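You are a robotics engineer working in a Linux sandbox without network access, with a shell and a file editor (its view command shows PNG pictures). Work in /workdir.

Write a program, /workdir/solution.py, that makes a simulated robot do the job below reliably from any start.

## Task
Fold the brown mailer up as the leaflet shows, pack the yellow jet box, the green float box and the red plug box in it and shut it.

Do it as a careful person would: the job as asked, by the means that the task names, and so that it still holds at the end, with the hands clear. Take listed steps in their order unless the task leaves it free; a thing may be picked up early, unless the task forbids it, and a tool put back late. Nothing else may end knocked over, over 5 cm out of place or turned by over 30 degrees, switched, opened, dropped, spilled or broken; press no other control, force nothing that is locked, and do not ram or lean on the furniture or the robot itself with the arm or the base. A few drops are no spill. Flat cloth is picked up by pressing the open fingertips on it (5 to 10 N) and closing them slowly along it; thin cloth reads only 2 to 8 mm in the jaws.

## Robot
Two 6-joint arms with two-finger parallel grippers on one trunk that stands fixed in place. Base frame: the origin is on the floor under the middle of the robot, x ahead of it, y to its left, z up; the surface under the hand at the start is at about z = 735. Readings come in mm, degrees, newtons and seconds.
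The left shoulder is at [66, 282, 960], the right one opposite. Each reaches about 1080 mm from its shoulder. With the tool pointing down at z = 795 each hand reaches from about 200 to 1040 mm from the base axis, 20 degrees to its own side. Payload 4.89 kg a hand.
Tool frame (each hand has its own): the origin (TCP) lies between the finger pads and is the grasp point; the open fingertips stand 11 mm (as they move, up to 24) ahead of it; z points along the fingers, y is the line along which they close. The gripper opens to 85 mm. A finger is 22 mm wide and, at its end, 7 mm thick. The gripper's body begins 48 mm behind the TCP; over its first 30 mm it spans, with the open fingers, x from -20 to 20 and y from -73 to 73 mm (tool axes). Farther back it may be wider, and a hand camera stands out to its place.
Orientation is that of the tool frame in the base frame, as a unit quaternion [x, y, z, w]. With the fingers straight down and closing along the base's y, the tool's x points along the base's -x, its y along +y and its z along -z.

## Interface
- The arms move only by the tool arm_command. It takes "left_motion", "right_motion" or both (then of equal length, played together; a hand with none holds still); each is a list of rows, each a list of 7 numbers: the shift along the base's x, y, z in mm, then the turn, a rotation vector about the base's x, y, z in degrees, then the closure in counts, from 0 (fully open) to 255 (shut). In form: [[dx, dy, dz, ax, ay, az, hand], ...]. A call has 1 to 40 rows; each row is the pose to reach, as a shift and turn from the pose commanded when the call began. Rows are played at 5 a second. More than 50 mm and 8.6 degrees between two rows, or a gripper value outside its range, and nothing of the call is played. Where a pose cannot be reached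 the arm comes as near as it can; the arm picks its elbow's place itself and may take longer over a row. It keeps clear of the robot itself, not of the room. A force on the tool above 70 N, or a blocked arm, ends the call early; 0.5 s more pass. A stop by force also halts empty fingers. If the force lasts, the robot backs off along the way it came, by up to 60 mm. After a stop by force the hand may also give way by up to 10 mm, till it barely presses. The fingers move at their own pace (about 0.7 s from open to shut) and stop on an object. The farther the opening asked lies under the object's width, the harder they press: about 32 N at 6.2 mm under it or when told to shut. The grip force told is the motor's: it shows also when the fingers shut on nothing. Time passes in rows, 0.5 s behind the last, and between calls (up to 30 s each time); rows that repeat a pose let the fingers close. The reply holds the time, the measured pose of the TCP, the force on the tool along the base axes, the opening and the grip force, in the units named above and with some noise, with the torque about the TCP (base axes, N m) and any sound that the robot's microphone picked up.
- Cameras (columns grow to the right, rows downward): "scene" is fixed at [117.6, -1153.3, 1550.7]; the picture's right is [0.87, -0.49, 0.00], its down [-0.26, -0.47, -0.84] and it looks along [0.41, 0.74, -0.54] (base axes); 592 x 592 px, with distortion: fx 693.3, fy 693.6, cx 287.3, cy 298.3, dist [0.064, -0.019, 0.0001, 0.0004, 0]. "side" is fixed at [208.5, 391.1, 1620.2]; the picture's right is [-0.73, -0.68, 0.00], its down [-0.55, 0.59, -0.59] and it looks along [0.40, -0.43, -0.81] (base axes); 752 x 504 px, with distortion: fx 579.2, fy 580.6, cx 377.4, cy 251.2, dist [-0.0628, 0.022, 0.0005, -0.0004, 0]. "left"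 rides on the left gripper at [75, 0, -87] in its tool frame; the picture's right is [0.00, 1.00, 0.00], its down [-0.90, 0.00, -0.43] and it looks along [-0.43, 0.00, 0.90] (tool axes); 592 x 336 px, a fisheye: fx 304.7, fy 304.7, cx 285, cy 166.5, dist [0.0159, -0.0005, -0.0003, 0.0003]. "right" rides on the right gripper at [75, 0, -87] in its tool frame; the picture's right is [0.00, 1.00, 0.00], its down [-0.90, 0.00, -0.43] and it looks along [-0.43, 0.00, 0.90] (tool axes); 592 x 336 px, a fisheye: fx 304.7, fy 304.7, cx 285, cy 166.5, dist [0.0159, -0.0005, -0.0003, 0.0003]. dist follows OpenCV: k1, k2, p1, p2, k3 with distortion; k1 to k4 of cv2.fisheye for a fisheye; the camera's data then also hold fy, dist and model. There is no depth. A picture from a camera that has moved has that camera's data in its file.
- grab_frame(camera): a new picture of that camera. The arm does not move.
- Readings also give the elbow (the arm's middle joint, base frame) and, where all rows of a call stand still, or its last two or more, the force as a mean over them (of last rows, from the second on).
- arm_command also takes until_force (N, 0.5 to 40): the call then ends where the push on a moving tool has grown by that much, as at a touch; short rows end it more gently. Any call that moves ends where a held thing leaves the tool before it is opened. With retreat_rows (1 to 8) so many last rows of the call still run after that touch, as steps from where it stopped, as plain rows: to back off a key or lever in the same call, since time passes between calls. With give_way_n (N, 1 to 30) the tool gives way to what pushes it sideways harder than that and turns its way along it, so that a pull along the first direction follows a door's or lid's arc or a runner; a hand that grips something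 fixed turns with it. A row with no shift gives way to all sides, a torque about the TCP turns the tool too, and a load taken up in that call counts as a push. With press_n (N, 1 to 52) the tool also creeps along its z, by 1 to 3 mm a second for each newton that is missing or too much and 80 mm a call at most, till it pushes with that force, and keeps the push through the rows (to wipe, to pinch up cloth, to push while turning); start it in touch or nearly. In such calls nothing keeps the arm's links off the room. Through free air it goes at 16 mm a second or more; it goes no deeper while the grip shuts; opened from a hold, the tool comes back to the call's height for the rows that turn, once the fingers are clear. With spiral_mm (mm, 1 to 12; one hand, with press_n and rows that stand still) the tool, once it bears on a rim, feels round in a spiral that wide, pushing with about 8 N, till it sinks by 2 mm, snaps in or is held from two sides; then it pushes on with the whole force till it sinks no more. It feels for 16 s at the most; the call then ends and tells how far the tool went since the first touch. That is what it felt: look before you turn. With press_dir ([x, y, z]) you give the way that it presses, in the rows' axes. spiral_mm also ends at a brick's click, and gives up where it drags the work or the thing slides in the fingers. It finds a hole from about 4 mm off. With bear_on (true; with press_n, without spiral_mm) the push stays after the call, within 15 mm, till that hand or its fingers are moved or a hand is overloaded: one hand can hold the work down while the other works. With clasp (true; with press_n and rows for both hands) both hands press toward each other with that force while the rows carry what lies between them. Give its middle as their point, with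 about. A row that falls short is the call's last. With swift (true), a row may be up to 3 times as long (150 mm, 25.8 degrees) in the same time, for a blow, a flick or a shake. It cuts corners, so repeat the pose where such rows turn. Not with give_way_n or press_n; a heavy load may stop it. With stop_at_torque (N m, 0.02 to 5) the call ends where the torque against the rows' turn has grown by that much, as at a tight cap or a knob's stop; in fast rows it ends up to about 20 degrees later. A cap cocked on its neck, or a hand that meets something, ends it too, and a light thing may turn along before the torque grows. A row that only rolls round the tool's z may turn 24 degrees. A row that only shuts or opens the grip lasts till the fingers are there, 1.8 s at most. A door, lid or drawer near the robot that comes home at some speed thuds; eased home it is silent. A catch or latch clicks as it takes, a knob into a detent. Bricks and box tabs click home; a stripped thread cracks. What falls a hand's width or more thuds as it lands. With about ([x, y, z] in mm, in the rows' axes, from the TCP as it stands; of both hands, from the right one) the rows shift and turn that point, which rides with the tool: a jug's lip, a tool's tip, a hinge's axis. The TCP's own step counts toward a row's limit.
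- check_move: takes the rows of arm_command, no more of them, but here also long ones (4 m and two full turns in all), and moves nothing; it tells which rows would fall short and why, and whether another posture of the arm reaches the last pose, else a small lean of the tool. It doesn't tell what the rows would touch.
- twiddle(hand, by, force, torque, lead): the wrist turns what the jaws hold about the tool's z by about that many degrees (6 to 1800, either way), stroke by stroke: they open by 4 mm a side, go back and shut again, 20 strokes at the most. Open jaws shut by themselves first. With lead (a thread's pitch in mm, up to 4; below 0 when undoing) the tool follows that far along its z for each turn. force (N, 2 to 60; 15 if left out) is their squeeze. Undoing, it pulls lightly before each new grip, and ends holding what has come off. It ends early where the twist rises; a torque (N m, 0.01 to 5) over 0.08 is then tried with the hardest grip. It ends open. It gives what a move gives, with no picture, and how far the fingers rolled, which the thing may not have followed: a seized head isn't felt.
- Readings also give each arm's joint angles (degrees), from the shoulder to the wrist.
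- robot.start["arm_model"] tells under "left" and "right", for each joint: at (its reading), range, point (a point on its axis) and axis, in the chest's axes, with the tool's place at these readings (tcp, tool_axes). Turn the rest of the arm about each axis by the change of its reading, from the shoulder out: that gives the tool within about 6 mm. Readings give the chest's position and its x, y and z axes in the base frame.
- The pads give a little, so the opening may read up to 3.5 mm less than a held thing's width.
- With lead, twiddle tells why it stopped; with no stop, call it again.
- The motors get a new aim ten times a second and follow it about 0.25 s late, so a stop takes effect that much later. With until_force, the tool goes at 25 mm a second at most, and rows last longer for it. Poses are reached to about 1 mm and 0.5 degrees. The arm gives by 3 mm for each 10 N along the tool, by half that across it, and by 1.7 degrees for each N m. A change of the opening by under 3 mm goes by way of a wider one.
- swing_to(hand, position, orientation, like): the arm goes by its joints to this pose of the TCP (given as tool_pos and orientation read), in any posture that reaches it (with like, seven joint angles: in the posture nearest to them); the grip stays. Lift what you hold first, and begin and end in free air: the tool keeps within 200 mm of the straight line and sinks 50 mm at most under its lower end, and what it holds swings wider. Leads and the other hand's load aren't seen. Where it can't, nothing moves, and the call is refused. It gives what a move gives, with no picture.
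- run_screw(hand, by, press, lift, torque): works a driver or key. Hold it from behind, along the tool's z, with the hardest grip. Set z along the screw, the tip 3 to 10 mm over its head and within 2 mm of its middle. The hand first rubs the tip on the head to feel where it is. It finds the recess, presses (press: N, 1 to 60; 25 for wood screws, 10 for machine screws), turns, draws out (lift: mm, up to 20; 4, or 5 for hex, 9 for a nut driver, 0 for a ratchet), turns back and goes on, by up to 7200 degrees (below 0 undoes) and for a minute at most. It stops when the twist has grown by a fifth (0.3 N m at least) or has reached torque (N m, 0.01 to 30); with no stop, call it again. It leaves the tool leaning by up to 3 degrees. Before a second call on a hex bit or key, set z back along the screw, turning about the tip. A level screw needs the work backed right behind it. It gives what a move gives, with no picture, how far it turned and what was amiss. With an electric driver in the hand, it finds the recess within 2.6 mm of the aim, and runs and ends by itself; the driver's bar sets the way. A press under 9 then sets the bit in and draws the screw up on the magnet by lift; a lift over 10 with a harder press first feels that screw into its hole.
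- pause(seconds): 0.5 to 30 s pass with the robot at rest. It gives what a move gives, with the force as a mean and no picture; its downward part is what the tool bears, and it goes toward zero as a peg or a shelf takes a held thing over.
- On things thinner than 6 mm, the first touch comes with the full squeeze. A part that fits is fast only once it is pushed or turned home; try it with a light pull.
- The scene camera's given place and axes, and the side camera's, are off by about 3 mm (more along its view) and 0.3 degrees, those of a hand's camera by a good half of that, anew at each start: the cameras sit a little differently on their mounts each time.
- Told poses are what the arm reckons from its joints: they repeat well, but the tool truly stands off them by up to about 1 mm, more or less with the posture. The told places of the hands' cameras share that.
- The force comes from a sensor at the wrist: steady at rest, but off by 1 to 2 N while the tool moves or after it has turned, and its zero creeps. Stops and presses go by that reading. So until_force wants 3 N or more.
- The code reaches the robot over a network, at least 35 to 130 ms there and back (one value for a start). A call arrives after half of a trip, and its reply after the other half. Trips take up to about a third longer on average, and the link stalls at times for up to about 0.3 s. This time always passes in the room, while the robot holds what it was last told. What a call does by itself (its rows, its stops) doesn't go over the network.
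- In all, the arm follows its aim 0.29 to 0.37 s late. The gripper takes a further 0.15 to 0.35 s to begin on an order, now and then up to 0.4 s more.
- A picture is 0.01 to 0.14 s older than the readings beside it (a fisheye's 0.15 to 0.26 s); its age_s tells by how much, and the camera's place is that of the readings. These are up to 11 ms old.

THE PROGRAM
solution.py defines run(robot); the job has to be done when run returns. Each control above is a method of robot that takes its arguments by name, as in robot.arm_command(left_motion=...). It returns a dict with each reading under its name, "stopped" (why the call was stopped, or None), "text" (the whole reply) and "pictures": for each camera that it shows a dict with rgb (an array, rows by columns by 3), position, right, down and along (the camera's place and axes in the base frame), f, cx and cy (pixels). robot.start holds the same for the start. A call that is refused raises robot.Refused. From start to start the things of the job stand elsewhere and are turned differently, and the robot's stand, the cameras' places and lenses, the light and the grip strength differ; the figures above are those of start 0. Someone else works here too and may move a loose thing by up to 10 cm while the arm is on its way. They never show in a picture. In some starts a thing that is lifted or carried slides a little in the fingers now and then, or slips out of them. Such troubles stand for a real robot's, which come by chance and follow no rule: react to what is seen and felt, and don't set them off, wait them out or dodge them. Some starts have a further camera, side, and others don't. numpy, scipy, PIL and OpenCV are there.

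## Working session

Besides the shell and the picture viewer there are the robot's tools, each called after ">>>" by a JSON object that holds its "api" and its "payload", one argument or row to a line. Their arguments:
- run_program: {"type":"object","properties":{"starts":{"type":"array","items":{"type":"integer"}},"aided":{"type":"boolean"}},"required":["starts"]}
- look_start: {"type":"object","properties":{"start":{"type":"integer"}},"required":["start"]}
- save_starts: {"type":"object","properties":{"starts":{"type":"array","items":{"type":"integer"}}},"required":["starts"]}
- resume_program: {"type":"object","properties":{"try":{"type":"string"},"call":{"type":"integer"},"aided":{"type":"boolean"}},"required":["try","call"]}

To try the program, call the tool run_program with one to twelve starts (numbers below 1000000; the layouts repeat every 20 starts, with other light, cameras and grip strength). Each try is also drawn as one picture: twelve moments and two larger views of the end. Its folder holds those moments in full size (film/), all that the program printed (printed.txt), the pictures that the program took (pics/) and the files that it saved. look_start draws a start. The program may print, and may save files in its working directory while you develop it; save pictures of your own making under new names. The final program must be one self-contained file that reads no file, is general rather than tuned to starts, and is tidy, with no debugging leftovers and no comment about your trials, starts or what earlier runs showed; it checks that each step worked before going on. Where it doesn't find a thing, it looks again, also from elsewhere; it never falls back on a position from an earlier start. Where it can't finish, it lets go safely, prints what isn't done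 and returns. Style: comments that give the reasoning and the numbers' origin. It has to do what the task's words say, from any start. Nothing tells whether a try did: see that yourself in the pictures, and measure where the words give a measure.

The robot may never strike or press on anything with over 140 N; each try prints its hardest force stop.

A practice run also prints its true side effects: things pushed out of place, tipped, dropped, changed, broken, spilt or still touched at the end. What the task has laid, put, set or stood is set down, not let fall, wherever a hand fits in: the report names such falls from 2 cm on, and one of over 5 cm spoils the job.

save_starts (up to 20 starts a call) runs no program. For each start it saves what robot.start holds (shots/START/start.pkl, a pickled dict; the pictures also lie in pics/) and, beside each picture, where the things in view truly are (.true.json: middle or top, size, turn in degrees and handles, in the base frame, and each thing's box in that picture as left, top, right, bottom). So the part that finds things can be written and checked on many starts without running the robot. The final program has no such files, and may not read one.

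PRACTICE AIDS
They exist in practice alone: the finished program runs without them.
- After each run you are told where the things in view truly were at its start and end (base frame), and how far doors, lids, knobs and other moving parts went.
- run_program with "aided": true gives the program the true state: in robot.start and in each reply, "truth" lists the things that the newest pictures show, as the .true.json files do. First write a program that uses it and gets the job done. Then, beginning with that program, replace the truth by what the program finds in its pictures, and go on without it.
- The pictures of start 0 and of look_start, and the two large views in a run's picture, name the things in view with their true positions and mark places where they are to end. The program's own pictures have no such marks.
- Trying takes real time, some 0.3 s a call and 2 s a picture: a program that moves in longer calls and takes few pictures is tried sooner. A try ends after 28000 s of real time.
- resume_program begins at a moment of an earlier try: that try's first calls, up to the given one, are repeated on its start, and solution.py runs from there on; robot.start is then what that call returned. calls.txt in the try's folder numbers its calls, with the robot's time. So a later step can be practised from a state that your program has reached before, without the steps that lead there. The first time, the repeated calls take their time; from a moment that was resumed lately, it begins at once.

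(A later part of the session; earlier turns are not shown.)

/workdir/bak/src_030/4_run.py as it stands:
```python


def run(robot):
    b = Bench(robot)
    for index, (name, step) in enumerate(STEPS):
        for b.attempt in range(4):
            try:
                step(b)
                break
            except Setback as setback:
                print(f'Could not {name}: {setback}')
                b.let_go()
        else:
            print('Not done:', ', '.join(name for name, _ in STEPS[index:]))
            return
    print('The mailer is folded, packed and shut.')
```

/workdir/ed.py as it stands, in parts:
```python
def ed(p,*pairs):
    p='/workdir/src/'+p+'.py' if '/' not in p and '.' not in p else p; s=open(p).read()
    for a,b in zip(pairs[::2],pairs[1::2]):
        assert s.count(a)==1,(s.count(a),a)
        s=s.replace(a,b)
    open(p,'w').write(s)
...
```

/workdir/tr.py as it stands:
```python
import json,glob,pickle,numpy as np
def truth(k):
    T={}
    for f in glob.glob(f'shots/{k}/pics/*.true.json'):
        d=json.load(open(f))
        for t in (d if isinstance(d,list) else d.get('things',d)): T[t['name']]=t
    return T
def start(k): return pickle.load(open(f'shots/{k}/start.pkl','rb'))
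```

```bash
cd /workdir && sed -n 331,700p src/3_job.py; cat src/4_run.py
```

```text
            for along, v, w, yaw in ((-10, 170, 240, 45), (40, 110, 255, 90), (u, 0, 250, 90))]


# ---------------------------------------------------------------- folding
# A crease keeps about 0.6 of what it was bent beyond 10 degrees, a little more if it is held
# there. So what has to stand square by itself is bent to about 160 degrees.

def on_wall(end, angle, radius, v, behind=HALF):
    """A point behind the back (end = 1) or front (-1) wall raised by an angle."""
    return np.array([end * (BASE_U + radius * cos(angle) + behind * sin(angle)), v,
                     HALF + radius * sin(angle) - behind * cos(angle)])


def raise_back_wall(b):
    """No finger fits under flat card, but a pad pushed 4 mm against the tuck's edge lifts it by
    friction. The tuck is then pinched and draws lid and back wall up behind it, taut."""
    if b.state.get('back', 0) > 50:
        return
    if b.attempt:
        lay_ready(b)
    hand, hinge = b.near_hand(), BASE_U + WALL + LID
    s, b.holder = SIGN[hand], OTHER[hand]

    def finger(u, w, fwd=0, gap=76):        # the far one; leaning back lifts the near one off the card
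        return b.pose([u, 0, w], tool(0, fwd, -s * 90), gap, pad(gap, s))

    def edge(angle, radius, fwd=-4.5, under=0):
        return finger(hinge + radius * cos(angle) + 1.4 * sin(angle),
                      HALF + radius * sin(angle) - 1.4 * cos(angle) - under, fwd)

    def held(angle, radius):
        tuck = np.interp(angle, [90, 140], [90, 125])
        return b.pose(on_wall(1, angle, radius, 0, 0) + 33 * np.array([cos(tuck), 0, sin(tuck)]),
                      tool(0, tuck - 90, -s * 90))

    pushed = TUCK - 4.3 - b.attempt / 2
    b.move({hand: [finger(290, 60, -4.5), finger(288, 8, -4.5), edge(0, 65)],
            b.holder: landing(b, [-24, -s * 35], tool(-s * 25, 42))})
    b.move({hand: edge(0, pushed)}, pace=3)
    b.move({hand: [edge(a, pushed) for a in range(5, 51, 5)]}, dwell=1)
    # Let down again, it stays about 20 degrees up, and the finger gets under it.
    b.move({hand: [edge(a, r) for a, r in ((42, 56), (34, 56), (26, 56), (20, 58), (18, 66))]})
    b.move({hand: [finger(286, 6), finger(277, 6)]
            + [edge(a, 56, 0, np.interp(a, [20, 90], [15, 24])) for a in range(30, 91, 10)]})
    b.move({hand: [finger(hinge + HALF, 34.5, gap=gap) for gap in range(62, 13, -12)] + [held(0, WALL + LID)]})
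    b.pinch_card(hand, 'the tuck')
    b.move({hand: [held(a, WALL + LID - min(a / 45, 2)) for a in np.arange(7.5, 136, 7.5)]}, dwell=20)
    b.move({hand: [held(a, WALL + LID - 1) for a in range(127, 76, -7)]})
    b.move({hand: b.lifted(hand, 0, 50)}, dwell=2)
    b.move({each: b.lifted(each, 45) for each in HANDS})
    b.look({'back': 70, 'tuck': 10})
    b.require('back', 50, 110)


def front_push(b, angle, radius=None):
    """The shut fingers' far edge behind the front wall. Beyond 132 degrees the wall pushes back
    hard, so the aim goes deeper by what the arm gives."""
    s = -SIGN[b.holder]
    point = on_wall(-1, angle, radius or np.interp(angle, [-10, 60], [60, 54]),
                    s * np.interp(angle, [90, 120], [25, 0]))
    return b.pose(point - 0.35 * max(angle - 132, 0) * W,
                  tool(s * np.interp(angle, [20, 100], [0, 8]), np.interp(angle, [60, 130], [25, 10])),
                  at=(-11, 0, SHUT_TIP[2]))


def back_push(b, angle, radius=54):
    """The shut fingers behind the back wall, reaching in from the left under the lid's wing."""
    axes = tool(np.interp(angle, [92, 120], [48, 12]), np.interp(angle, [65, 95, 115, 146], [-38, -30, -24, 0]))
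    behind = HALF + tip_reach(axes, np.array([sin(angle), 0, -cos(angle)]))
    point = on_wall(1, angle, radius, np.interp(angle, [90, 122], [66, 0]), behind)
    return b.pose(point - 0.35 * max(angle - 132, 0) * W, axes)


def raise_front_wall(b):
    """The front wall overhangs the table, so a finger lifts it from below."""
    b.holder = b.near_hand()
    hand, s = OTHER[b.holder], -SIGN[b.holder]
    b.move({hand: [b.pose([-145, s * 50, 100], tool(0, 25)), b.pose([-138, s * 25, -17], tool(0, 25)),
                   front_push(b, -14, 62)],
            b.holder: landing(b, [10, -s * 35], tool(-s * 35))})
    b.move({hand: [front_push(b, a) for a in range(0, 91, 10)]}, dwell=3)
    b.move({hand: [front_push(b, a) for a in range(80, 29, -10)] + [front_push(b, 30, 80)]})
    b.move({each: b.lifted(each, 55) for each in HANDS})
    b.look({'front': 45})
    b.require('front', 30, 110)


def square_wall(b, wall):
    """Bends the back or front wall far enough over that it springs back to upright."""
    if wall == 'back':
        push, first, b.holder = back_push, 62, RIGHT
        way_in = [b.pose([20, 190, 100], tool(30)), b.pose([125, 175, 70], tool(48, -30)), back_push(b, 45, 65)]
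        way_out = [b.pose([125, 90, 55], tool(48, -30)), b.pose([120, 175, 65], tool(40, -20))]
    else:
        push, first, b.holder = front_push, 26, b.near_hand()
        way_out = [b.pose([-120, -SIGN[b.holder] * 45, 100], tool(0, 18))]
        way_in = way_out + [front_push(b, 25, 75)]
    hand, most = OTHER[b.holder], 160 + min(2 * b.attempt, 5)
    b.move({hand: way_in, b.holder: hold_side_flap(b)})
    b.move({hand: [push(b, a) for a in range(first, 135, 6)]}, pace=20)
    b.move({hand: [push(b, a) for a in np.linspace(138, most, 10)]}, dwell=20)
    b.move({hand: [push(b, a) for a in range(most - 5, 69, -9)]}, pace=20)
    b.move({hand: way_out})
    lift_spread(b, b.holder)
    # Bent so far, the wall presses its ears on the side flaps, and they stay bent back.
    b.look({wall: 91, f'left {wall} ear': -35, f'right {wall} ear': -35})
    b.require(wall, 86 - 3 * b.attempt, 105)


def fold_ears(b, hand):
    """Sweeps one side's two ears in, the shut fingers low behind each."""
    s = SIGN[hand]

    def behind(end, angle, radius=38, w=14, clear=0):
        along = np.array([-end * sin(angle), s * cos(angle), 0])
        normal = np.array([end * cos(angle), s * sin(angle), 0])
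        if end > 0:     # leaning out under the wing, and not back toward the leaflet
            axes = tool(s * np.interp(angle, [-50, 0, 60, 130], [42, 52, 52, 30]),
                        np.interp(angle, [-50, 20, 110], [-12, 0, 16]))
        else:
            axes = tool(s * np.interp(angle, [-50, 30], [5, 32]), np.interp(angle, [-20, 60, 140], [18, 8, 0]))
        return b.pose([end * BASE_U, s * EAR_V, w] + radius * along
                      + (HALF + tip_reach(axes, normal) + clear) * normal, axes)

    hold_front_wall(b, OTHER[hand])
    for end in (1, -1):
        axes = turn(W, -b.state['yaw']) @ behind(end, -50).axes
        b.move({hand: [b.pose([end * 105, s * 160, 75], axes), b.pose([end * 112, s * 105, 18], axes),
                       behind(end, -50, 40, clear=2)]})
        b.move({hand: [behind(end, a) for a in range(-32, 161, 16)]}, dwell=10)
        b.move({hand: [behind(end, a) for a in (140, 120, 100)]
                + [behind(end, 85, clear=3), behind(end, 80, w=30, clear=25),
                   b.pose([end * 20, s * 170, 60], tool(s * 35))]})
    free_front_wall(b, OTHER[hand])
    b.look({f'{hand} back ear': 90, f'{hand} front ear': 90})
    for ear in ('back ear', 'front ear'):
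        b.require(f'{hand} {ear}', 55, 135)


def roll_side_wall(b, hand):
    """Lifts the side flap by its edge like the tuck, raises it against the ears, rolls its inner
    half over them between the jaws, and presses the tabs home with the palm."""
    s = SIGN[hand]

    def nail(v, w, lean=0, gap=0):      # the back of the inner finger's tip
        return b.pose([3, s * v, w], tool(s * lean), gap, (0, -s * (gap / 2 + 7), tip_ahead(gap)))

    def edge(angle, radius):
        return nail(RIDGE_V + radius * cos(angle) + 2.2 * sin(angle), HALF + radius * sin(angle) - 2.2 * cos(angle))

    def astride(w, lean, gap):          # the outer finger's pad keeps the outer wall upright
        return b.pose([3, s * 90.2, w], tool(s * lean), gap, pad(gap, s))

    def palm(w, gap, v=89.5, lean=0, fwd=34):       # tilted so that the palm meets the wall's top
        return b.pose([15, s * v, w], turn(U, -s * lean) @ tool(0, fwd), gap, pad(gap, s))

    if b.state[f'{hand} outer'] > 85 and b.arms.clicks:       # unlocked, it springs back to about 52
        return
    pushed, clicks = 61.5 - b.attempt / 2, b.arms.clicks
    hold_front_wall(b, OTHER[hand])
    b.move({hand: [nail(232, 40), nail(229, 8), edge(0, 72)]})
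    b.move({hand: edge(0, pushed)}, pace=3)
    b.move({hand: [edge(a, pushed) for a in range(6, 61, 6)]}, dwell=1)
    b.move({hand: [edge(a, 63) for a in (52, 44, 36, 28)] + [edge(22, 66), edge(20, 76)]})
    b.move({hand: [nail(*row) for row in (
        (228, 12, 30), (214, 11, 40), (202, 22, 42), (192, 40, 45), (180, 57, 48), (165, 73, 50, 15),
        (147, 86, 52, 30))]})
    b.move({hand: [nail(129, 95, 54, 45), nail(110, 100, 55, 60), nail(92, 101, 55, 62)]})
    b.move({hand: astride(42, 55, 62)}, pace=12)
    b.move({hand: [astride(50, 30, 52), astride(52, 10, 42)]}, swing=6)
    b.move({hand: [astride(42, 3, 38), astride(36, 0, 32)]}, pace=5, swing=4)
    # The jaws go down wide and shut on the way up; else they would jam the tabs on the floor.
    b.move({hand: [palm(38, 36, 91.5), palm(22, 36, 93, -3)]}, pace=8)
    for gaps in ((32, 28, 24), (20, 16, 12.5)):
        b.move({hand: [palm(26.5 - gap / 8, gap, 88.5 + gap / 8, 1.5 - gap / 8) for gap in np.repeat(gaps, 2)]})
    b.move({hand: palm(25, 8.5)}, dwell=3)
    for w in (-3, -9):      # about 38 N, then 52 N
        b.move({hand: palm(w, 8.5)}, pace=4, dwell=6)
        if b.arms.clicks > clicks:
            break
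    b.move({hand: palm(11, 8.5)}, pace=6)
    b.move({hand: b.lifted(hand, 0, 24)}, dwell=2)
    b.move({hand: [palm(40, 24, 97), palm(100, 24, 97, fwd=10)]})
    free_front_wall(b, OTHER[hand])
    b.look({f'{hand} {part}': 90 for part in ('outer', 'top', 'inner')})
    if b.arms.clicks == clicks:
        raise Setback('its tabs did not click')
    b.require(f'{hand} outer', 80, 100)


# Side by side the three boxes leave the fingers no room, so the green one goes on the yellow one.
# All keep clear of the walls, where the wings and the tuck come down.
SLOTS = {'red plug box': (3, -27, CARD), 'yellow jet box': (3, 17, CARD), 'green float box': (3, 17, CARD + 17)}


def draw_aside(b, hand, name, goal):
    """A fallen box may lie too near a wall for the jaws. A fingertip on its top draws it toward v = goal."""
    b.move({OTHER[hand]: b.pose([-10, -SIGN[hand] * 260, 185], tool(-SIGN[hand] * 25), OPEN)})
    for _ in range(2):
        b.spot(name, b.views_from({hand: b.pose([-10, b.beside_mailer(name)[1], 130], tool(), OPEN)}))
    u, v = b.beside_mailer(name)
    way = np.sign(goal - v)
    finger = partial(b.pose, axes=tool(way * 15, 0, -SIGN[hand] * 90), at=(way * SIGN[hand] * 11, 0, SHUT_TIP[2]))
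    u = min(u, 10) if abs(v) > BASE_V else np.clip(u, -15, 10)      # the wrist has to clear the lid
    b.move({hand: [b.lifted(hand, 0, 0)] * 4 + [finger([u, v, 90])]})
    if b.move({hand: finger([u, v, 8])}, pace=5, until_force=5):
        pressed = b.lifted(hand, -2)
        along = turn(W, b.state['yaw']) @ V * np.clip(1.3 * (goal - v), -70, 70)
        b.move({hand: [pressed, pressed._replace(place=pressed.place + along)]}, pace=5, until_force=25)
    b.move({hand: b.lifted(hand, 90)})
    b.look({})


def carry_in(b, hand, name):
    """The box travels low and round the lid's wing, and rises only beside the wall."""
    s, (u, v, _), above = SIGN[hand], SLOTS[name], RIM + 15
    from_u, from_v = b.beside_mailer(name)
    round_wing = from_u, s * max(abs(from_v), 225)
    b.move({hand: b.pose([*round_wing, 185], tool(), OPEN)})
    item = pick(b, hand, name)
    way = [carrying(b, name, point) for point in (
        (0, s * 215, 35), (-5, s * 190, above), (-5, v, above), (u, v, above - 5))]
    b.move({hand: [carrying(b, name, [0, 0, 35], item), carrying(b, name, [*round_wing, 35]), *way]},
           pace=30, laden=True)
    if not set_down(b, hand, name, SLOTS[name]):
        b.move({hand: way[::-1]}, pace=30, laden=True)
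        raise Setback(f'the {name} does not go down into the mailer')
    b.move({hand: b.pose([-30, v, 115], tool(), b.arms.aim[hand].gap)})
    b.look({})


def pack(b, name):
    """Goes on until the box is seen inside the mailer, clear of where the wings come down."""
    for _ in range(6):
        if not b.spot(name, b.views):
            seen = b.spot(name, scan_table(b))
            b.let_go()
            b.look({})
            if not seen:
                raise Setback(f'the {name} was not found')
        hand, (u, v) = hand_for(b, name), b.beside_mailer(name)
        if abs(u) > 75 or abs(v) > 168:
            carry_in(b, hand, name)
        elif abs(v) > BASE_V:
            draw_aside(b, hand, name, np.sign(v) * 190)
        elif abs(v) > 64 - ITEMS[name][1] / 2:
            draw_aside(b, hand, name, np.sign(v) * 20)
        else:
            return
    raise Setback(f'the {name} does not lie well in the mailer')


def fold_wing(b, hand):
    """Sweeps a wing in while the other hand pinches the lid, which would else fold instead."""
    s, other = SIGN[hand], OTHER[hand]

    def behind(angle, radius=42, clear=0, w=122):
        along, normal = np.array([-sin(angle), s * cos(angle), 0]), np.array([cos(angle), s * sin(angle), 0])
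        axes = tool(s * np.interp(angle, [0, 90, 150], [50, 45, 25]), np.interp(angle, [0, 60, 150], [0, 5, 38]))
        return b.pose([61, s * WING_V, w] + radius * along + (HALF + tip_reach(axes, normal) + clear) * normal, axes)

    b.holder, way_in, most = other, over_lid(b, other, 64), 162 + min(3 * b.attempt, 6)
    b.move({other: way_in + [b.pose([64, 0, 164], tool(0, 0, s * 90), OPEN, pace=25)]})
    b.pinch_card(other, 'the lid')
    b.move({hand: [behind(0, 100, 18, 140), behind(0, 42, 18)]})
    b.move({hand: [behind(a) for a in (15, 30, 45)]}, pace=15)
    b.move({hand: [behind(a) for a in (*range(60, 136, 15), 145, most - 5, most)]}, dwell=15)
    b.move({hand: [behind(a) for a in (145, 130, 115, 100)] + [behind(85, clear=3), behind(80, clear=35, w=130)]})
    b.move({other: b.lifted(other, 0, 60)})
    b.move({other: way_in[::-1], hand: b.home(hand)})
    b.look({f'{hand} wing': 90})
    b.require(f'{hand} wing', 80, 115)


LID_HINGE = np.array([59, 0, 66.3])     # the ears let the back wall lean out by about 5 degrees


def on_tuck(lid, fold, radius):
    """A point of the tuck, with the lid `lid` degrees open and the tuck folded by `fold`."""
    return (LID_HINGE + LID * np.array([-cos(lid), 0, sin(lid)])
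            + radius * np.array([-cos(lid - fold), 0, sin(lid - fold)]))


def fold_tuck(b):
    """Twists the pinched tuck over, the lid leaning back to spare the wrist. It is left short of
    square on purpose: its spring against the front wall is what keeps the lid shut."""
    hand = b.near_hand()
    s = SIGN[hand]

    def held(lid, fold, gap=0, radius=33):
        return b.pose(on_tuck(lid, fold, radius), tool(0, 90 - lid + fold, -s * 90), gap)

    hold_ridge(b, OTHER[hand])
    b.move({hand: over_lid(b, hand, 64) + [held(93, 6, OPEN)._replace(pace=25)]})
    b.pinch_card(hand, 'the tuck')
    b.move({hand: [held(*row) for row in np.linspace((97, 16), (142, 122), 11)]}, dwell=12)
    b.move({hand: [held(*row) for row in np.linspace((135, 112), (105, 72), 5)]})
    b.move({hand: held(105, 72, 40)})
    b.move({hand: [held(105, 72, 40, 100), b.pose([-10, s * 170, 225], tool(s * 10, 20, -s * 30), 40)]})
    lift_spread(b, OTHER[hand])
    b.look({'lid': -18, 'tuck': 67})
    b.require('tuck', 50, 100)


def shut_lid(b):
    """The open jaws straddle lid and tuck like a V, which holds the tuck curled in past the front
    wall while the lid swings down. Then one finger presses the lid flat."""
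    hand = b.near_hand()
    s = SIGN[hand]

    def astride(lid, fold, gap=38, above=0):
        fwd = np.clip(57 - lid, -18, 22)
        to_lid, to_tuck = max(90 - lid - fwd, 0), 90 - fold + lid + fwd
        radius = 32 if to_tuck > 60 else min(32, gap * cos(to_lid) / sin(to_lid + to_tuck) - 2)
        point = on_tuck(lid, fold, radius) + (HALF + above) * np.array([sin(lid - fold), 0, cos(lid - fold)])
        return b.pose(point, tool(0, fwd, -s * 90), gap, pad(gap, -s))

    def press(lid, fwd=0, gap=80):
        return b.pose(LID_HINGE + [-66 * cos(lid), 0, 66 * sin(lid) + HALF], tool(0, fwd, -s * 90), gap, pad(gap, s))

    hold_ridge(b, OTHER[hand])
    b.move({hand: over_lid(b, hand, 64)[:2] + [astride(112, 67, 56, above) for above in (55, 25)]})
    b.move({hand: [astride(112, 67, 56, 4), astride(111, 80, 56), astride(109, 92, 56), astride(106, 104, 56)]}, pace=8)
    b.move({hand: [astride(*row) for row in (
        (100, 108, 50), (97, 108, 50), (94, 110, 44), (91, 110, 44), (88, 112), (85, 112))]})
    b.move({hand: [astride(lid, 114) for lid in (78, 71, 64, 57, 50, 43, 36, 30, 26, 22)]}, pace=10)
    b.move({hand: [press(21, 18, 48), press(20, 14, 58), press(19, 9, 69), press(18, 5)]}, dwell=3)
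    b.move({hand: [press(lid) for lid in (15, 10, 5, 0, -4)]}, dwell=10)
    b.move({hand: b.lifted(hand, 60)}, pace=10)
    lift_spread(b, OTHER[hand])
    b.look({'lid': 90, 'tuck': 90})
    # From above, the side walls hide a lid that stands a little ajar.
    b.look({'lid': 90}, {each: b.pose([0, way * 210, 70], tool(way * 55), 40) for each, way in SIGN.items()})
    b.move({each: b.home(each) for each in HANDS})
    b.require('lid', 175 - b.state['back'], 105)


STEPS = [
    ('lay the blank ready', lay_ready),
    ('raise the back wall', raise_back_wall),
    ('raise the front wall', raise_front_wall),
    *((f'square the {wall} wall', partial(square_wall, wall=wall)) for wall in ('back', 'front')),
    *((f'fold the {hand} ears in', partial(fold_ears, hand=hand)) for hand in (LEFT, RIGHT)),
    *((f'lock the {hand} side wall', partial(roll_side_wall, hand=hand)) for hand in (RIGHT, LEFT)),
    *((f'pack the {name}', partial(pack, name=name)) for name in SLOTS),
    *((f'fold the {hand} wing', partial(fold_wing, hand=hand)) for hand in (RIGHT, LEFT)),
    ('fold the tuck', fold_tuck),
    ('shut the lid', shut_lid)]


def run(robot):
    b = Bench(robot)
    for index, (name, step) in enumerate(STEPS):
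        for b.attempt in range(6):
            try:
                if b.attempt:
                    b.let_go()
                if b.attempt and index:
                    b.look({crease: b.state.get(crease, 0) for crease in CREASES})
                step(b)
                break
            except Setback as setback:
                print(f'Could not {name}: {setback}')
        else:
            with suppress(Setback):
                b.let_go()
            print('Not done:', ', '.join(name for name, _ in STEPS[index:]))
            return
    print('The mailer is folded, packed and shut.')
```

```bash
cd /workdir && cat dev/harness.py dry2.py build.sh ed.py off.py
```

```text
# ---------------- dev harness
import sys as _sys, pickle as _pk, time as _tm
_F=open('log.txt','w'); _N={'call':0,'pic':0,'look':0}; _T={}; _OLD={}; _B=[]; _T0=_tm.time(); _LOOKS=[]
def _say(*a): print(*a,file=_F,flush=True)
def _short(n):
    w=n.split(); return {'front':'F','back':'B','lid':'Lid','tuck':'T'}[n] if len(w)==1 else w[0][0].upper()+''.join(x[0] for x in w[1:])
def _truth(o):
    for t in o.get('truth',[]):
        n=t['name']
        if 'now' in t: _T[n[13:].replace('wall top','top').replace(' wall','').replace('lid wing','wing').replace(' flap','')]=t['now']
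        elif n=='brown mailer': _T.update(x=t['centre'][0],y=t['centre'][1],yaw=wrap(t['yaw']+90),tilt=t['tilt'])
        elif n in ITEMS: _T[n]=(*t['centre'],t['yaw'],t['tilt'])
    ch={k:v for k,v in _T.items() if (v!=_OLD.get(k) if k in ITEMS else abs(v-_OLD.get(k,0))>(1.5 if k in PANELS else .8))}; _OLD.update(ch)
    return ' '.join(f'{k[:3]}={[round(x) for x in v]}'.replace(' ','') if k in ITEMS else f'{_short(k) if k in PANELS else k}={v:.0f}' for k,v in ch.items())
def _where():
    f=_sys._getframe(2)
    while f.f_code.co_name in('_send','move','pinch','view','views_from','<listcomp>','arm_command','grab_frame'): f=f.f_back
    return f'{f.f_code.co_name[:12]}+{f.f_lineno-f.f_code.co_firstlineno}'
class _Rob:
    def __init__(s,r): s.r=r; s.Refused=r.Refused; s.start=r.start
    def arm_command(s,**k):
        _N['call']+=1; o=s.r.arm_command(**k); b=_B[0]; t=f"{_N['call']} {_where()} t={o['t']:.0f}"; st=b.state or frame(0,0); A=turn(W,st['yaw'])
        for h in HANDS:
            if h+'_motion' not in k and not o['stopped']: continue
            p=np.array(o[h+'_tool_pos']); z=Rotation.from_quat(o[h+'_orientation']).as_matrix()[:,2]; aim=b.arms.aim[h].place+k.get(h+'_motion',[[0,0,0]])[-1][:3]
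            t+=f" |{h[0]}{np.round((p+24*z-to_base(st,[0,0,0]))@A).astype(int).tolist()} e{np.round((p-aim)@A,1).tolist()} F{np.round(np.array(o[h+'_wrist_force'])@A).astype(int).tolist()} o{o[h+'_opening']}".replace(', ',',')
        if o['stopped']: t+=' STOP:'+str(o['stopped'])[:70]
        for ln in o['text'].split('\n'):
            if not ln.startswith(('t:','left_','right_','chest','stopped','stops so far','left joints allow','right joints allow')): t+=' TXT:'+ln[:150]
        _say(t,_truth(o)); return o
    def grab_frame(s,camera):
        _N['call']+=1; o=s.r.grab_frame(camera=camera); o['pictures'][camera]['n']=_N['pic']; t=_truth(o)
        if t: _say(_N['call'],'pic',_N['pic'],t)
        _N['pic']+=1; return o
    def __getattr__(s,n):
        def f(**k): _N['call']+=1; o=getattr(s.r,n)(**k); _say(_N['call'],n,_truth(o)); return o
        return f
def _rec(kind,views,**k):
    _LOOKS.append(dict(kind=kind,pics=[v.picture.get('n') for v in views],truth=dict(_T),colours=_B[0].colours,**k)); _pk.dump(_LOOKS,open('looks.pkl','wb'))
def _report(views,st):
    e=' '.join(f"{k}{wrap(st[k]-_T[k]):+.1f}" if k in _T else f'{k}={st[k]:.1f}' for k in('x','y','yaw'))
    e+=' '+' '.join(f"{_short(k)}={st[k]:.0f}"+(f"/{_T[k]:.0f}" if k in _T else '') for k in PANELS if k in st and abs(st[k]-_T.get(k,0))>(4 if _T else 8))
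    _say('LOOK',[v.picture.get('n') for v in views],e,f'misfit={misfit(views,st):.3f}')
_fm=fit_mailer
def fit_mailer(views,state,expected,*a,**k):
    st=_fm(views,state,expected,*a,**k); _rec('look',views,state=dict(state),expected=expected,result=st); _report(views,st); return st
_fo=fit_outline
def fit_outline(views,state,doubt,*a,**k):
    st=_fo(views,state,doubt,*a,**k); who=_sys._getframe(1).f_code.co_name
    if who in('survey','lay_ready','calibrate','locate_blank'):
        _rec(who,views,state=dict(state),doubt=doubt,result=st); _report(views,st)
        if who=='calibrate': _say('MOUNT',[[round(st[h,k],2) for k in range(6)] for h in HANDS])
    return st
_fi=fit_item
def fit_item(view,state,name,near,*a,**k):
    r=_fi(view,state,name,near,*a,**k); _rec('item',[view],state=dict(state),name=name,near=near,result=r); t=_T.get(name)
    _say('ITEM',view.picture.get('n'),name[:3],r if r is None or t is None else np.round([r[0]-t[0],r[1]-t[1],wrap(r[2]-t[3],180)],1)); return r
_init=Bench.__init__
def _binit(b,robot):
    _B.append(b)
    if _RESUME: robot.start={**robot.start,'pictures':{}}
    _init(b,robot)
    if _RESUME:
        d=_pk.load(open(f'/workdir/runs/{_RESUME[0]}/step{_RESUME[1]}.pkl','rb')); _N['call']=d.pop('call')
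        b.arms.aim={h:Pose(*p) for h,p in d.pop('aim').items()}; _T.update(d.pop('truth')); d['views']=[View(c,p,d['colours'][c]) for c,p in d['views']]; b.__dict__.update(d)
Bench.__init__=_binit
def _wrap(i,name,step):
    def f(b):
        if _RESUME and i<_RESUME[1] or i in _SKIP: return
        if i>_LAST: raise SystemExit(0)
        _say(f"STEP {i} {name} try {b.attempt} call {_N['call']} real {_tm.time()-_T0:.0f}")
        if not b.attempt:
            d={k:v for k,v in b.__dict__.items() if k not in('robot','arms','move','attempt')}
            _pk.dump(dict(d,views=[(v.camera,v.picture) for v in b.views],call=_N['call'],aim={h:tuple(p) for h,p in b.arms.aim.items()},truth=dict(_T)),open(f'step{i}.pkl','wb'))
        try: step(b)
        except Setback as e:
            _say('SETBACK',name,e); _N['sb']=_N.get('sb',0)+1
            if _N['sb']>=_ABORT: print('ABORT',name,e); b.robot.grab_frame(camera='scene'); raise SystemExit(0)
            raise
    return name,f
STEPS=[_wrap(i,*x) for i,x in enumerate(STEPS)]
_run=run
def run(robot): _truth(robot.start); _run(_Rob(robot))
# dry2.py starts [verbose]: kinematic check of src/ on layouts
import sys,kin,numpy as np
from tr import truth,start
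from scipy.spatial import cKDTree
from multiprocessing import Pool
SRC=''.join(open(f'src/{n}.py').read() for n in('1_core','2_vision','3_job'))
def one(k):
    G={}; exec(SRC,G); s=start(k); T=truth(k); turn=G['turn']; W=G['W']; PLAN=G['PLAN']
    vs=[G['View'](c,p) for c,p in s['pictures'].items()]; m=T['brown mailer']
    true=dict(x=m['centre'][0],y=m['centre'][1],yaw=G['wrap'](m['yaw']+90))
    tab,lf=G['find_table'](vs,true); xe=XE.get(k) or PLAN[tab][:,0].min()+5; l=T.get('mailer leaflet') or dict(centre=[PLAN[lf][:,0].min()+92,PLAN[lf][:,1].max()-205,0],yaw=-90)
    LA=turn(W,l['yaw']+90); LC=np.array([*l['centre'][:2],735]); q=(PLAN-LC)@LA; lf=(abs(q[...,0])<96)&(abs(q[...,1])<210)
    tab=(PLAN[...,0]>=xe)&(PLAN[...,0]<xe+520)&(abs(PLAN[...,1]-LC[1]-400)<600)
    items={n:np.array([*T[n]['centre'][:2],G['wrap'](T[n]['yaw'],180)]) for n in G['ITEMS']}
    def leaf(p):
        q=(p-LC)@LA; a=np.stack([q[:,0]+96.5,q[:,2]],1); d=np.array([138,265.]); t=np.clip(a@d/(d@d),0,1)
        return np.hypot(np.linalg.norm(a-t[:,None]*d,axis=1),np.maximum(abs(q[:,1])-210,0))
    out=[f"== {k} xe={xe} yl={PLAN[lf][:,1].max()} xl={PLAN[lf][:,0].min()-xe}"]; S={}
    def note(n,v): S[n]=min(S.get(n,1e9),v)
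    class R:
        Refused=ValueError; start=s; q={h:np.array(s[h+'_joint angles'])[kin.J] for h in G['HANDS']}
        def arm_command(r,**kw):
            rep=dict(b.arms.reply,stopped=None,text=''); n=max(len(v) for a,v in kw.items() if a.endswith('motion'))
            for i in sorted({*range(1,n,3),n-1}):
                A={}
                for h in G['HANDS']:
                    a=b.arms.aim[h]; row=kw.get(h+'_motion',[[0]*6+[255-3*a.gap]]*n)[i]; p=a.place+row[:3]; X=turn(row[3:6],1)@a.axes
                    r.q[h],e=kin.ik(h,p,X,r.q[h]); note(h[0]+'short',-e)
                    pts=kin.hand_pts(row[6]//32*32)[0][::25]@X.T+p; cp,cr=kin.cap_pts(kin.arm_caps(h,r.q[h])); A[h]=P,Q=np.vstack([pts,cp]),np.r_[np.zeros(len(pts)),cr]
                    note(h[0]+'leaf',(leaf(P)-Q).min()); note(h[0]+'wall',(xe+520-P[:,0]-Q).min())
                    far=np.r_[:len(pts),len(pts)+36:len(pts)+60]; own=np.r_[:12,60:72]
                    note(h[0]+'self',(np.linalg.norm(P[far][::3,None]-cp[own],axis=2)-Q[far][::3,None]-cr[own]).min())
                    note(h[0]+'q5',min(r.q[h][4],180-r.q[h][4])); note(h[0]+'q6',175-abs(r.q[h][5])); note(h[0]+'elb',min(r.q[h][2],164-r.q[h][2]))
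                    rep.update({h+'_tool_pos':p,h+'_orientation':kin.Rot.from_matrix(X).as_quat(),h+'_opening':max(3,85-row[6]/3)})
                (P,Q),(P2,Q2)=A.values(); note('HH',(np.linalg.norm(P[::3,None]-P2[::3],axis=2)-Q[::3,None]-Q2[::3]).min())
            S['t']=S.get('t',0)+n/5+.6
            return rep
    b=G['Bench'](R()); b.view=lambda c:None
    drag=G['drag']; park=G['park']
    def drag2(b,path):
        drag(b,path); p=[m for m in path if abs(m['yaw']-path[0]['yaw'])<=22 and np.hypot(m['x']-path[0]['x'],m['y']-path[0]['y'])<55]; true.update(G['blank_at'](p[-1]))
        E=[G['card_edges'](G['blank_at'](m))[0] for m in p]; out.append(f"  drag: card-leaflet {leaf(E[0]).min():.0f}>{min(leaf(e).min() for e in E):.0f} wall {min(xe+520-e[:,0].max() for e in E):.0f} at {true['x']:.0f},{true['y']:.0f}")
    def park2(b,n,*a): park(b,n,*a); out.append(f'  park {n[:5]} {items[n][:2]}->{b.spots[n]}'); items[n]=np.r_[b.spots[n],0]
    ci=G['carry_in']
    def ci2(b,h,n): ci(b,h,n); items[n][:2]=true['x'],true['y']
    G.update(carry_in=ci2,drag=drag2,park=park2,fit_outline=lambda v,s,d:dict(true),find_blank=lambda v:0,misfit=lambda *a:0,find_table=lambda *a:(tab,lf),spot_item=lambda v,n,t:items[n][:2],fit_item=lambda v,s,n,*a:items[n],fit_mailer=lambda v,s,e:{**s,**e},holds=lambda *a:True)
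    for name,step in G['STEPS']:
        S.clear()
        try: step(b)
        except G['Setback'] as e:
            if 'click' not in str(e): out.append(str(e))
        lim=dict(short=-1,leaf=25,wall=25,self=40,q5=15,q6=8,elb=12,H=25)
        bad={a:round(v) for a,v in S.items() if len(sys.argv)>2 or v<lim.get(a[1:],-1e9)}
        if bad: out.append(f'  {name}: '+' '.join(f'{a}={v}' for a,v in bad.items()))
    return '\n'.join(out)
XE={5:380}
if __name__=='__main__':
    for t in Pool(4).imap(one,eval(sys.argv[1])): print(t,flush=True)
# build.sh            -> clean solution.py ;  build.sh "cfg python" -> with harness
cat src/1_core.py src/2_vision.py src/3_job.py src/4_run.py > solution.py
if [ -n "$1" ]; then printf '\n_RESUME=None;_LAST=99;_ABORT=1;_SKIP=()\n%s\n' "$1" >> solution.py; cat dev/harness.py $2 >> solution.py; fi
python3 -m py_compile solution.py && wc -l solution.py
def ed(p,*pairs):
    p='/workdir/src/'+p+'.py' if '/' not in p and '.' not in p else p; s=open(p).read()
    for a,b in zip(pairs[::2],pairs[1::2]):
        assert s.count(a)==1,(s.count(a),a)
        s=s.replace(a,b)
    open(p,'w').write(s)
def func(p,name,new):
    """replace top-level def `name` (up to the next top-level statement)"""
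    import re
    p='/workdir/src/'+p+'.py'; s=open(p).read()
    m=re.search(r'^(def|class) '+name+r'\b.*?(?=\n\n\n\S|\Z)',s,re.S|re.M); assert m,name
    open(p,'w').write((s[:m.start()]+new.strip('\n')+(s[m.end():] or '\n')) if new else s[:m.start()]+s[m.end()+3:])
# offline access to logged looks: from off import *; L=looks('030_start16'); vs=views(L[i])
import pickle,glob,json
exec(''.join(open(f'/workdir/src/{n}.py').read() for n in('1_core','2_vision','3_job')))
def looks(d):
    d=d if '/' in d else 'runs/'+d; L=pickle.load(open(d+'/looks.pkl','rb')); fs=[f for f in sorted(glob.glob(d+'/pics/*.png')) if '/000_' not in f]
    for l in L: l['files']=[fs[n] for n in l['pics']]; l['run']=d[5:]
    return L
def views(l):
    out=[]
    for f in l['files']:
        p=json.load(open(f[:-3]+'json')); p['rgb']=cv2.imread(f)[...,::-1]; c=f.split('_')[-1][:-4]; out.append(View(c,p,l['colours'][c]))
    return out
def overlay(v,st):
    im=np.ascontiguousarray(v.picture['rgb'][...,::-1]); m=v.silhouette(*v.project(card_edges(st)[:2],st))
    i,o=(cv2.distanceTransform(x,cv2.DIST_L2,3) for x in(m,1-m)); im[v.table&(i>2)]=(255,0,0); im[v.card&(o>2)&(o<60)]=(0,0,255); im[(o>0)&(o<1.2)]=(0,255,255); return im
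def grid(ims,n,f='v/a.png'):
    ims=list(ims)+[ims[0]*0]*(-len(ims)%n); cv2.imwrite(f,np.vstack([np.hstack(ims[i:i+n]) for i in range(0,len(ims),n)]))
```

```bash
cd /workdir && python3 -c "
from ed import *
ed('3_job',\"if b.state[f'{hand} outer'] > 85\",\"if b.state.get(f'{hand} outer', 0) > 85\")
" && time OMP_NUM_THREADS=1 python3 dry2.py 'range(20)' | grep -v -e park -e drag
```

```text
== 0 xe=520.0 yl=-220.0 xl=270.0
== 1 xe=515.0 yl=-190.0 xl=310.0
== 2 xe=570.0 yl=-130.0 xl=295.0
== 3 xe=405.0 yl=-230.0 xl=305.0
== 4 xe=465.0 yl=-185.0 xl=320.0
== 5 xe=380 yl=-140.0 xl=265.0
  fold the left ears in: lelb=8
== 6 xe=375.0 yl=-250.0 xl=250.0
== 7 xe=420.0 yl=-235.0 xl=310.0
== 8 xe=460.0 yl=-270.0 xl=290.0
== 9 xe=470.0 yl=-185.0 xl=300.0
== 10 xe=410.0 yl=-230.0 xl=320.0
== 11 xe=470.0 yl=-90.0 xl=300.0
== 12 xe=415.0 yl=-205.0 xl=265.0
== 13 xe=510.0 yl=-120.0 xl=255.0
== 14 xe=420.0 yl=-140.0 xl=230.0
  fold the left ears in: lelb=11
== 15 xe=420.0 yl=-280.0 xl=320.0
== 16 xe=470.0 yl=-75.0 xl=280.0
== 17 xe=425.0 yl=-260.0 xl=285.0
== 18 xe=370.0 yl=-285.0 xl=330.0
  fold the right ears in: relb=8
== 19 xe=525.0 yl=-225.0 xl=305.0
  raise the back wall: relb=12
real	0m30.551s
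user	0m59.238s
sys	0m0.576s
```

```bash
cd /workdir && sh build.sh "_ABORT=3"
```

```text
1279 solution.py
```

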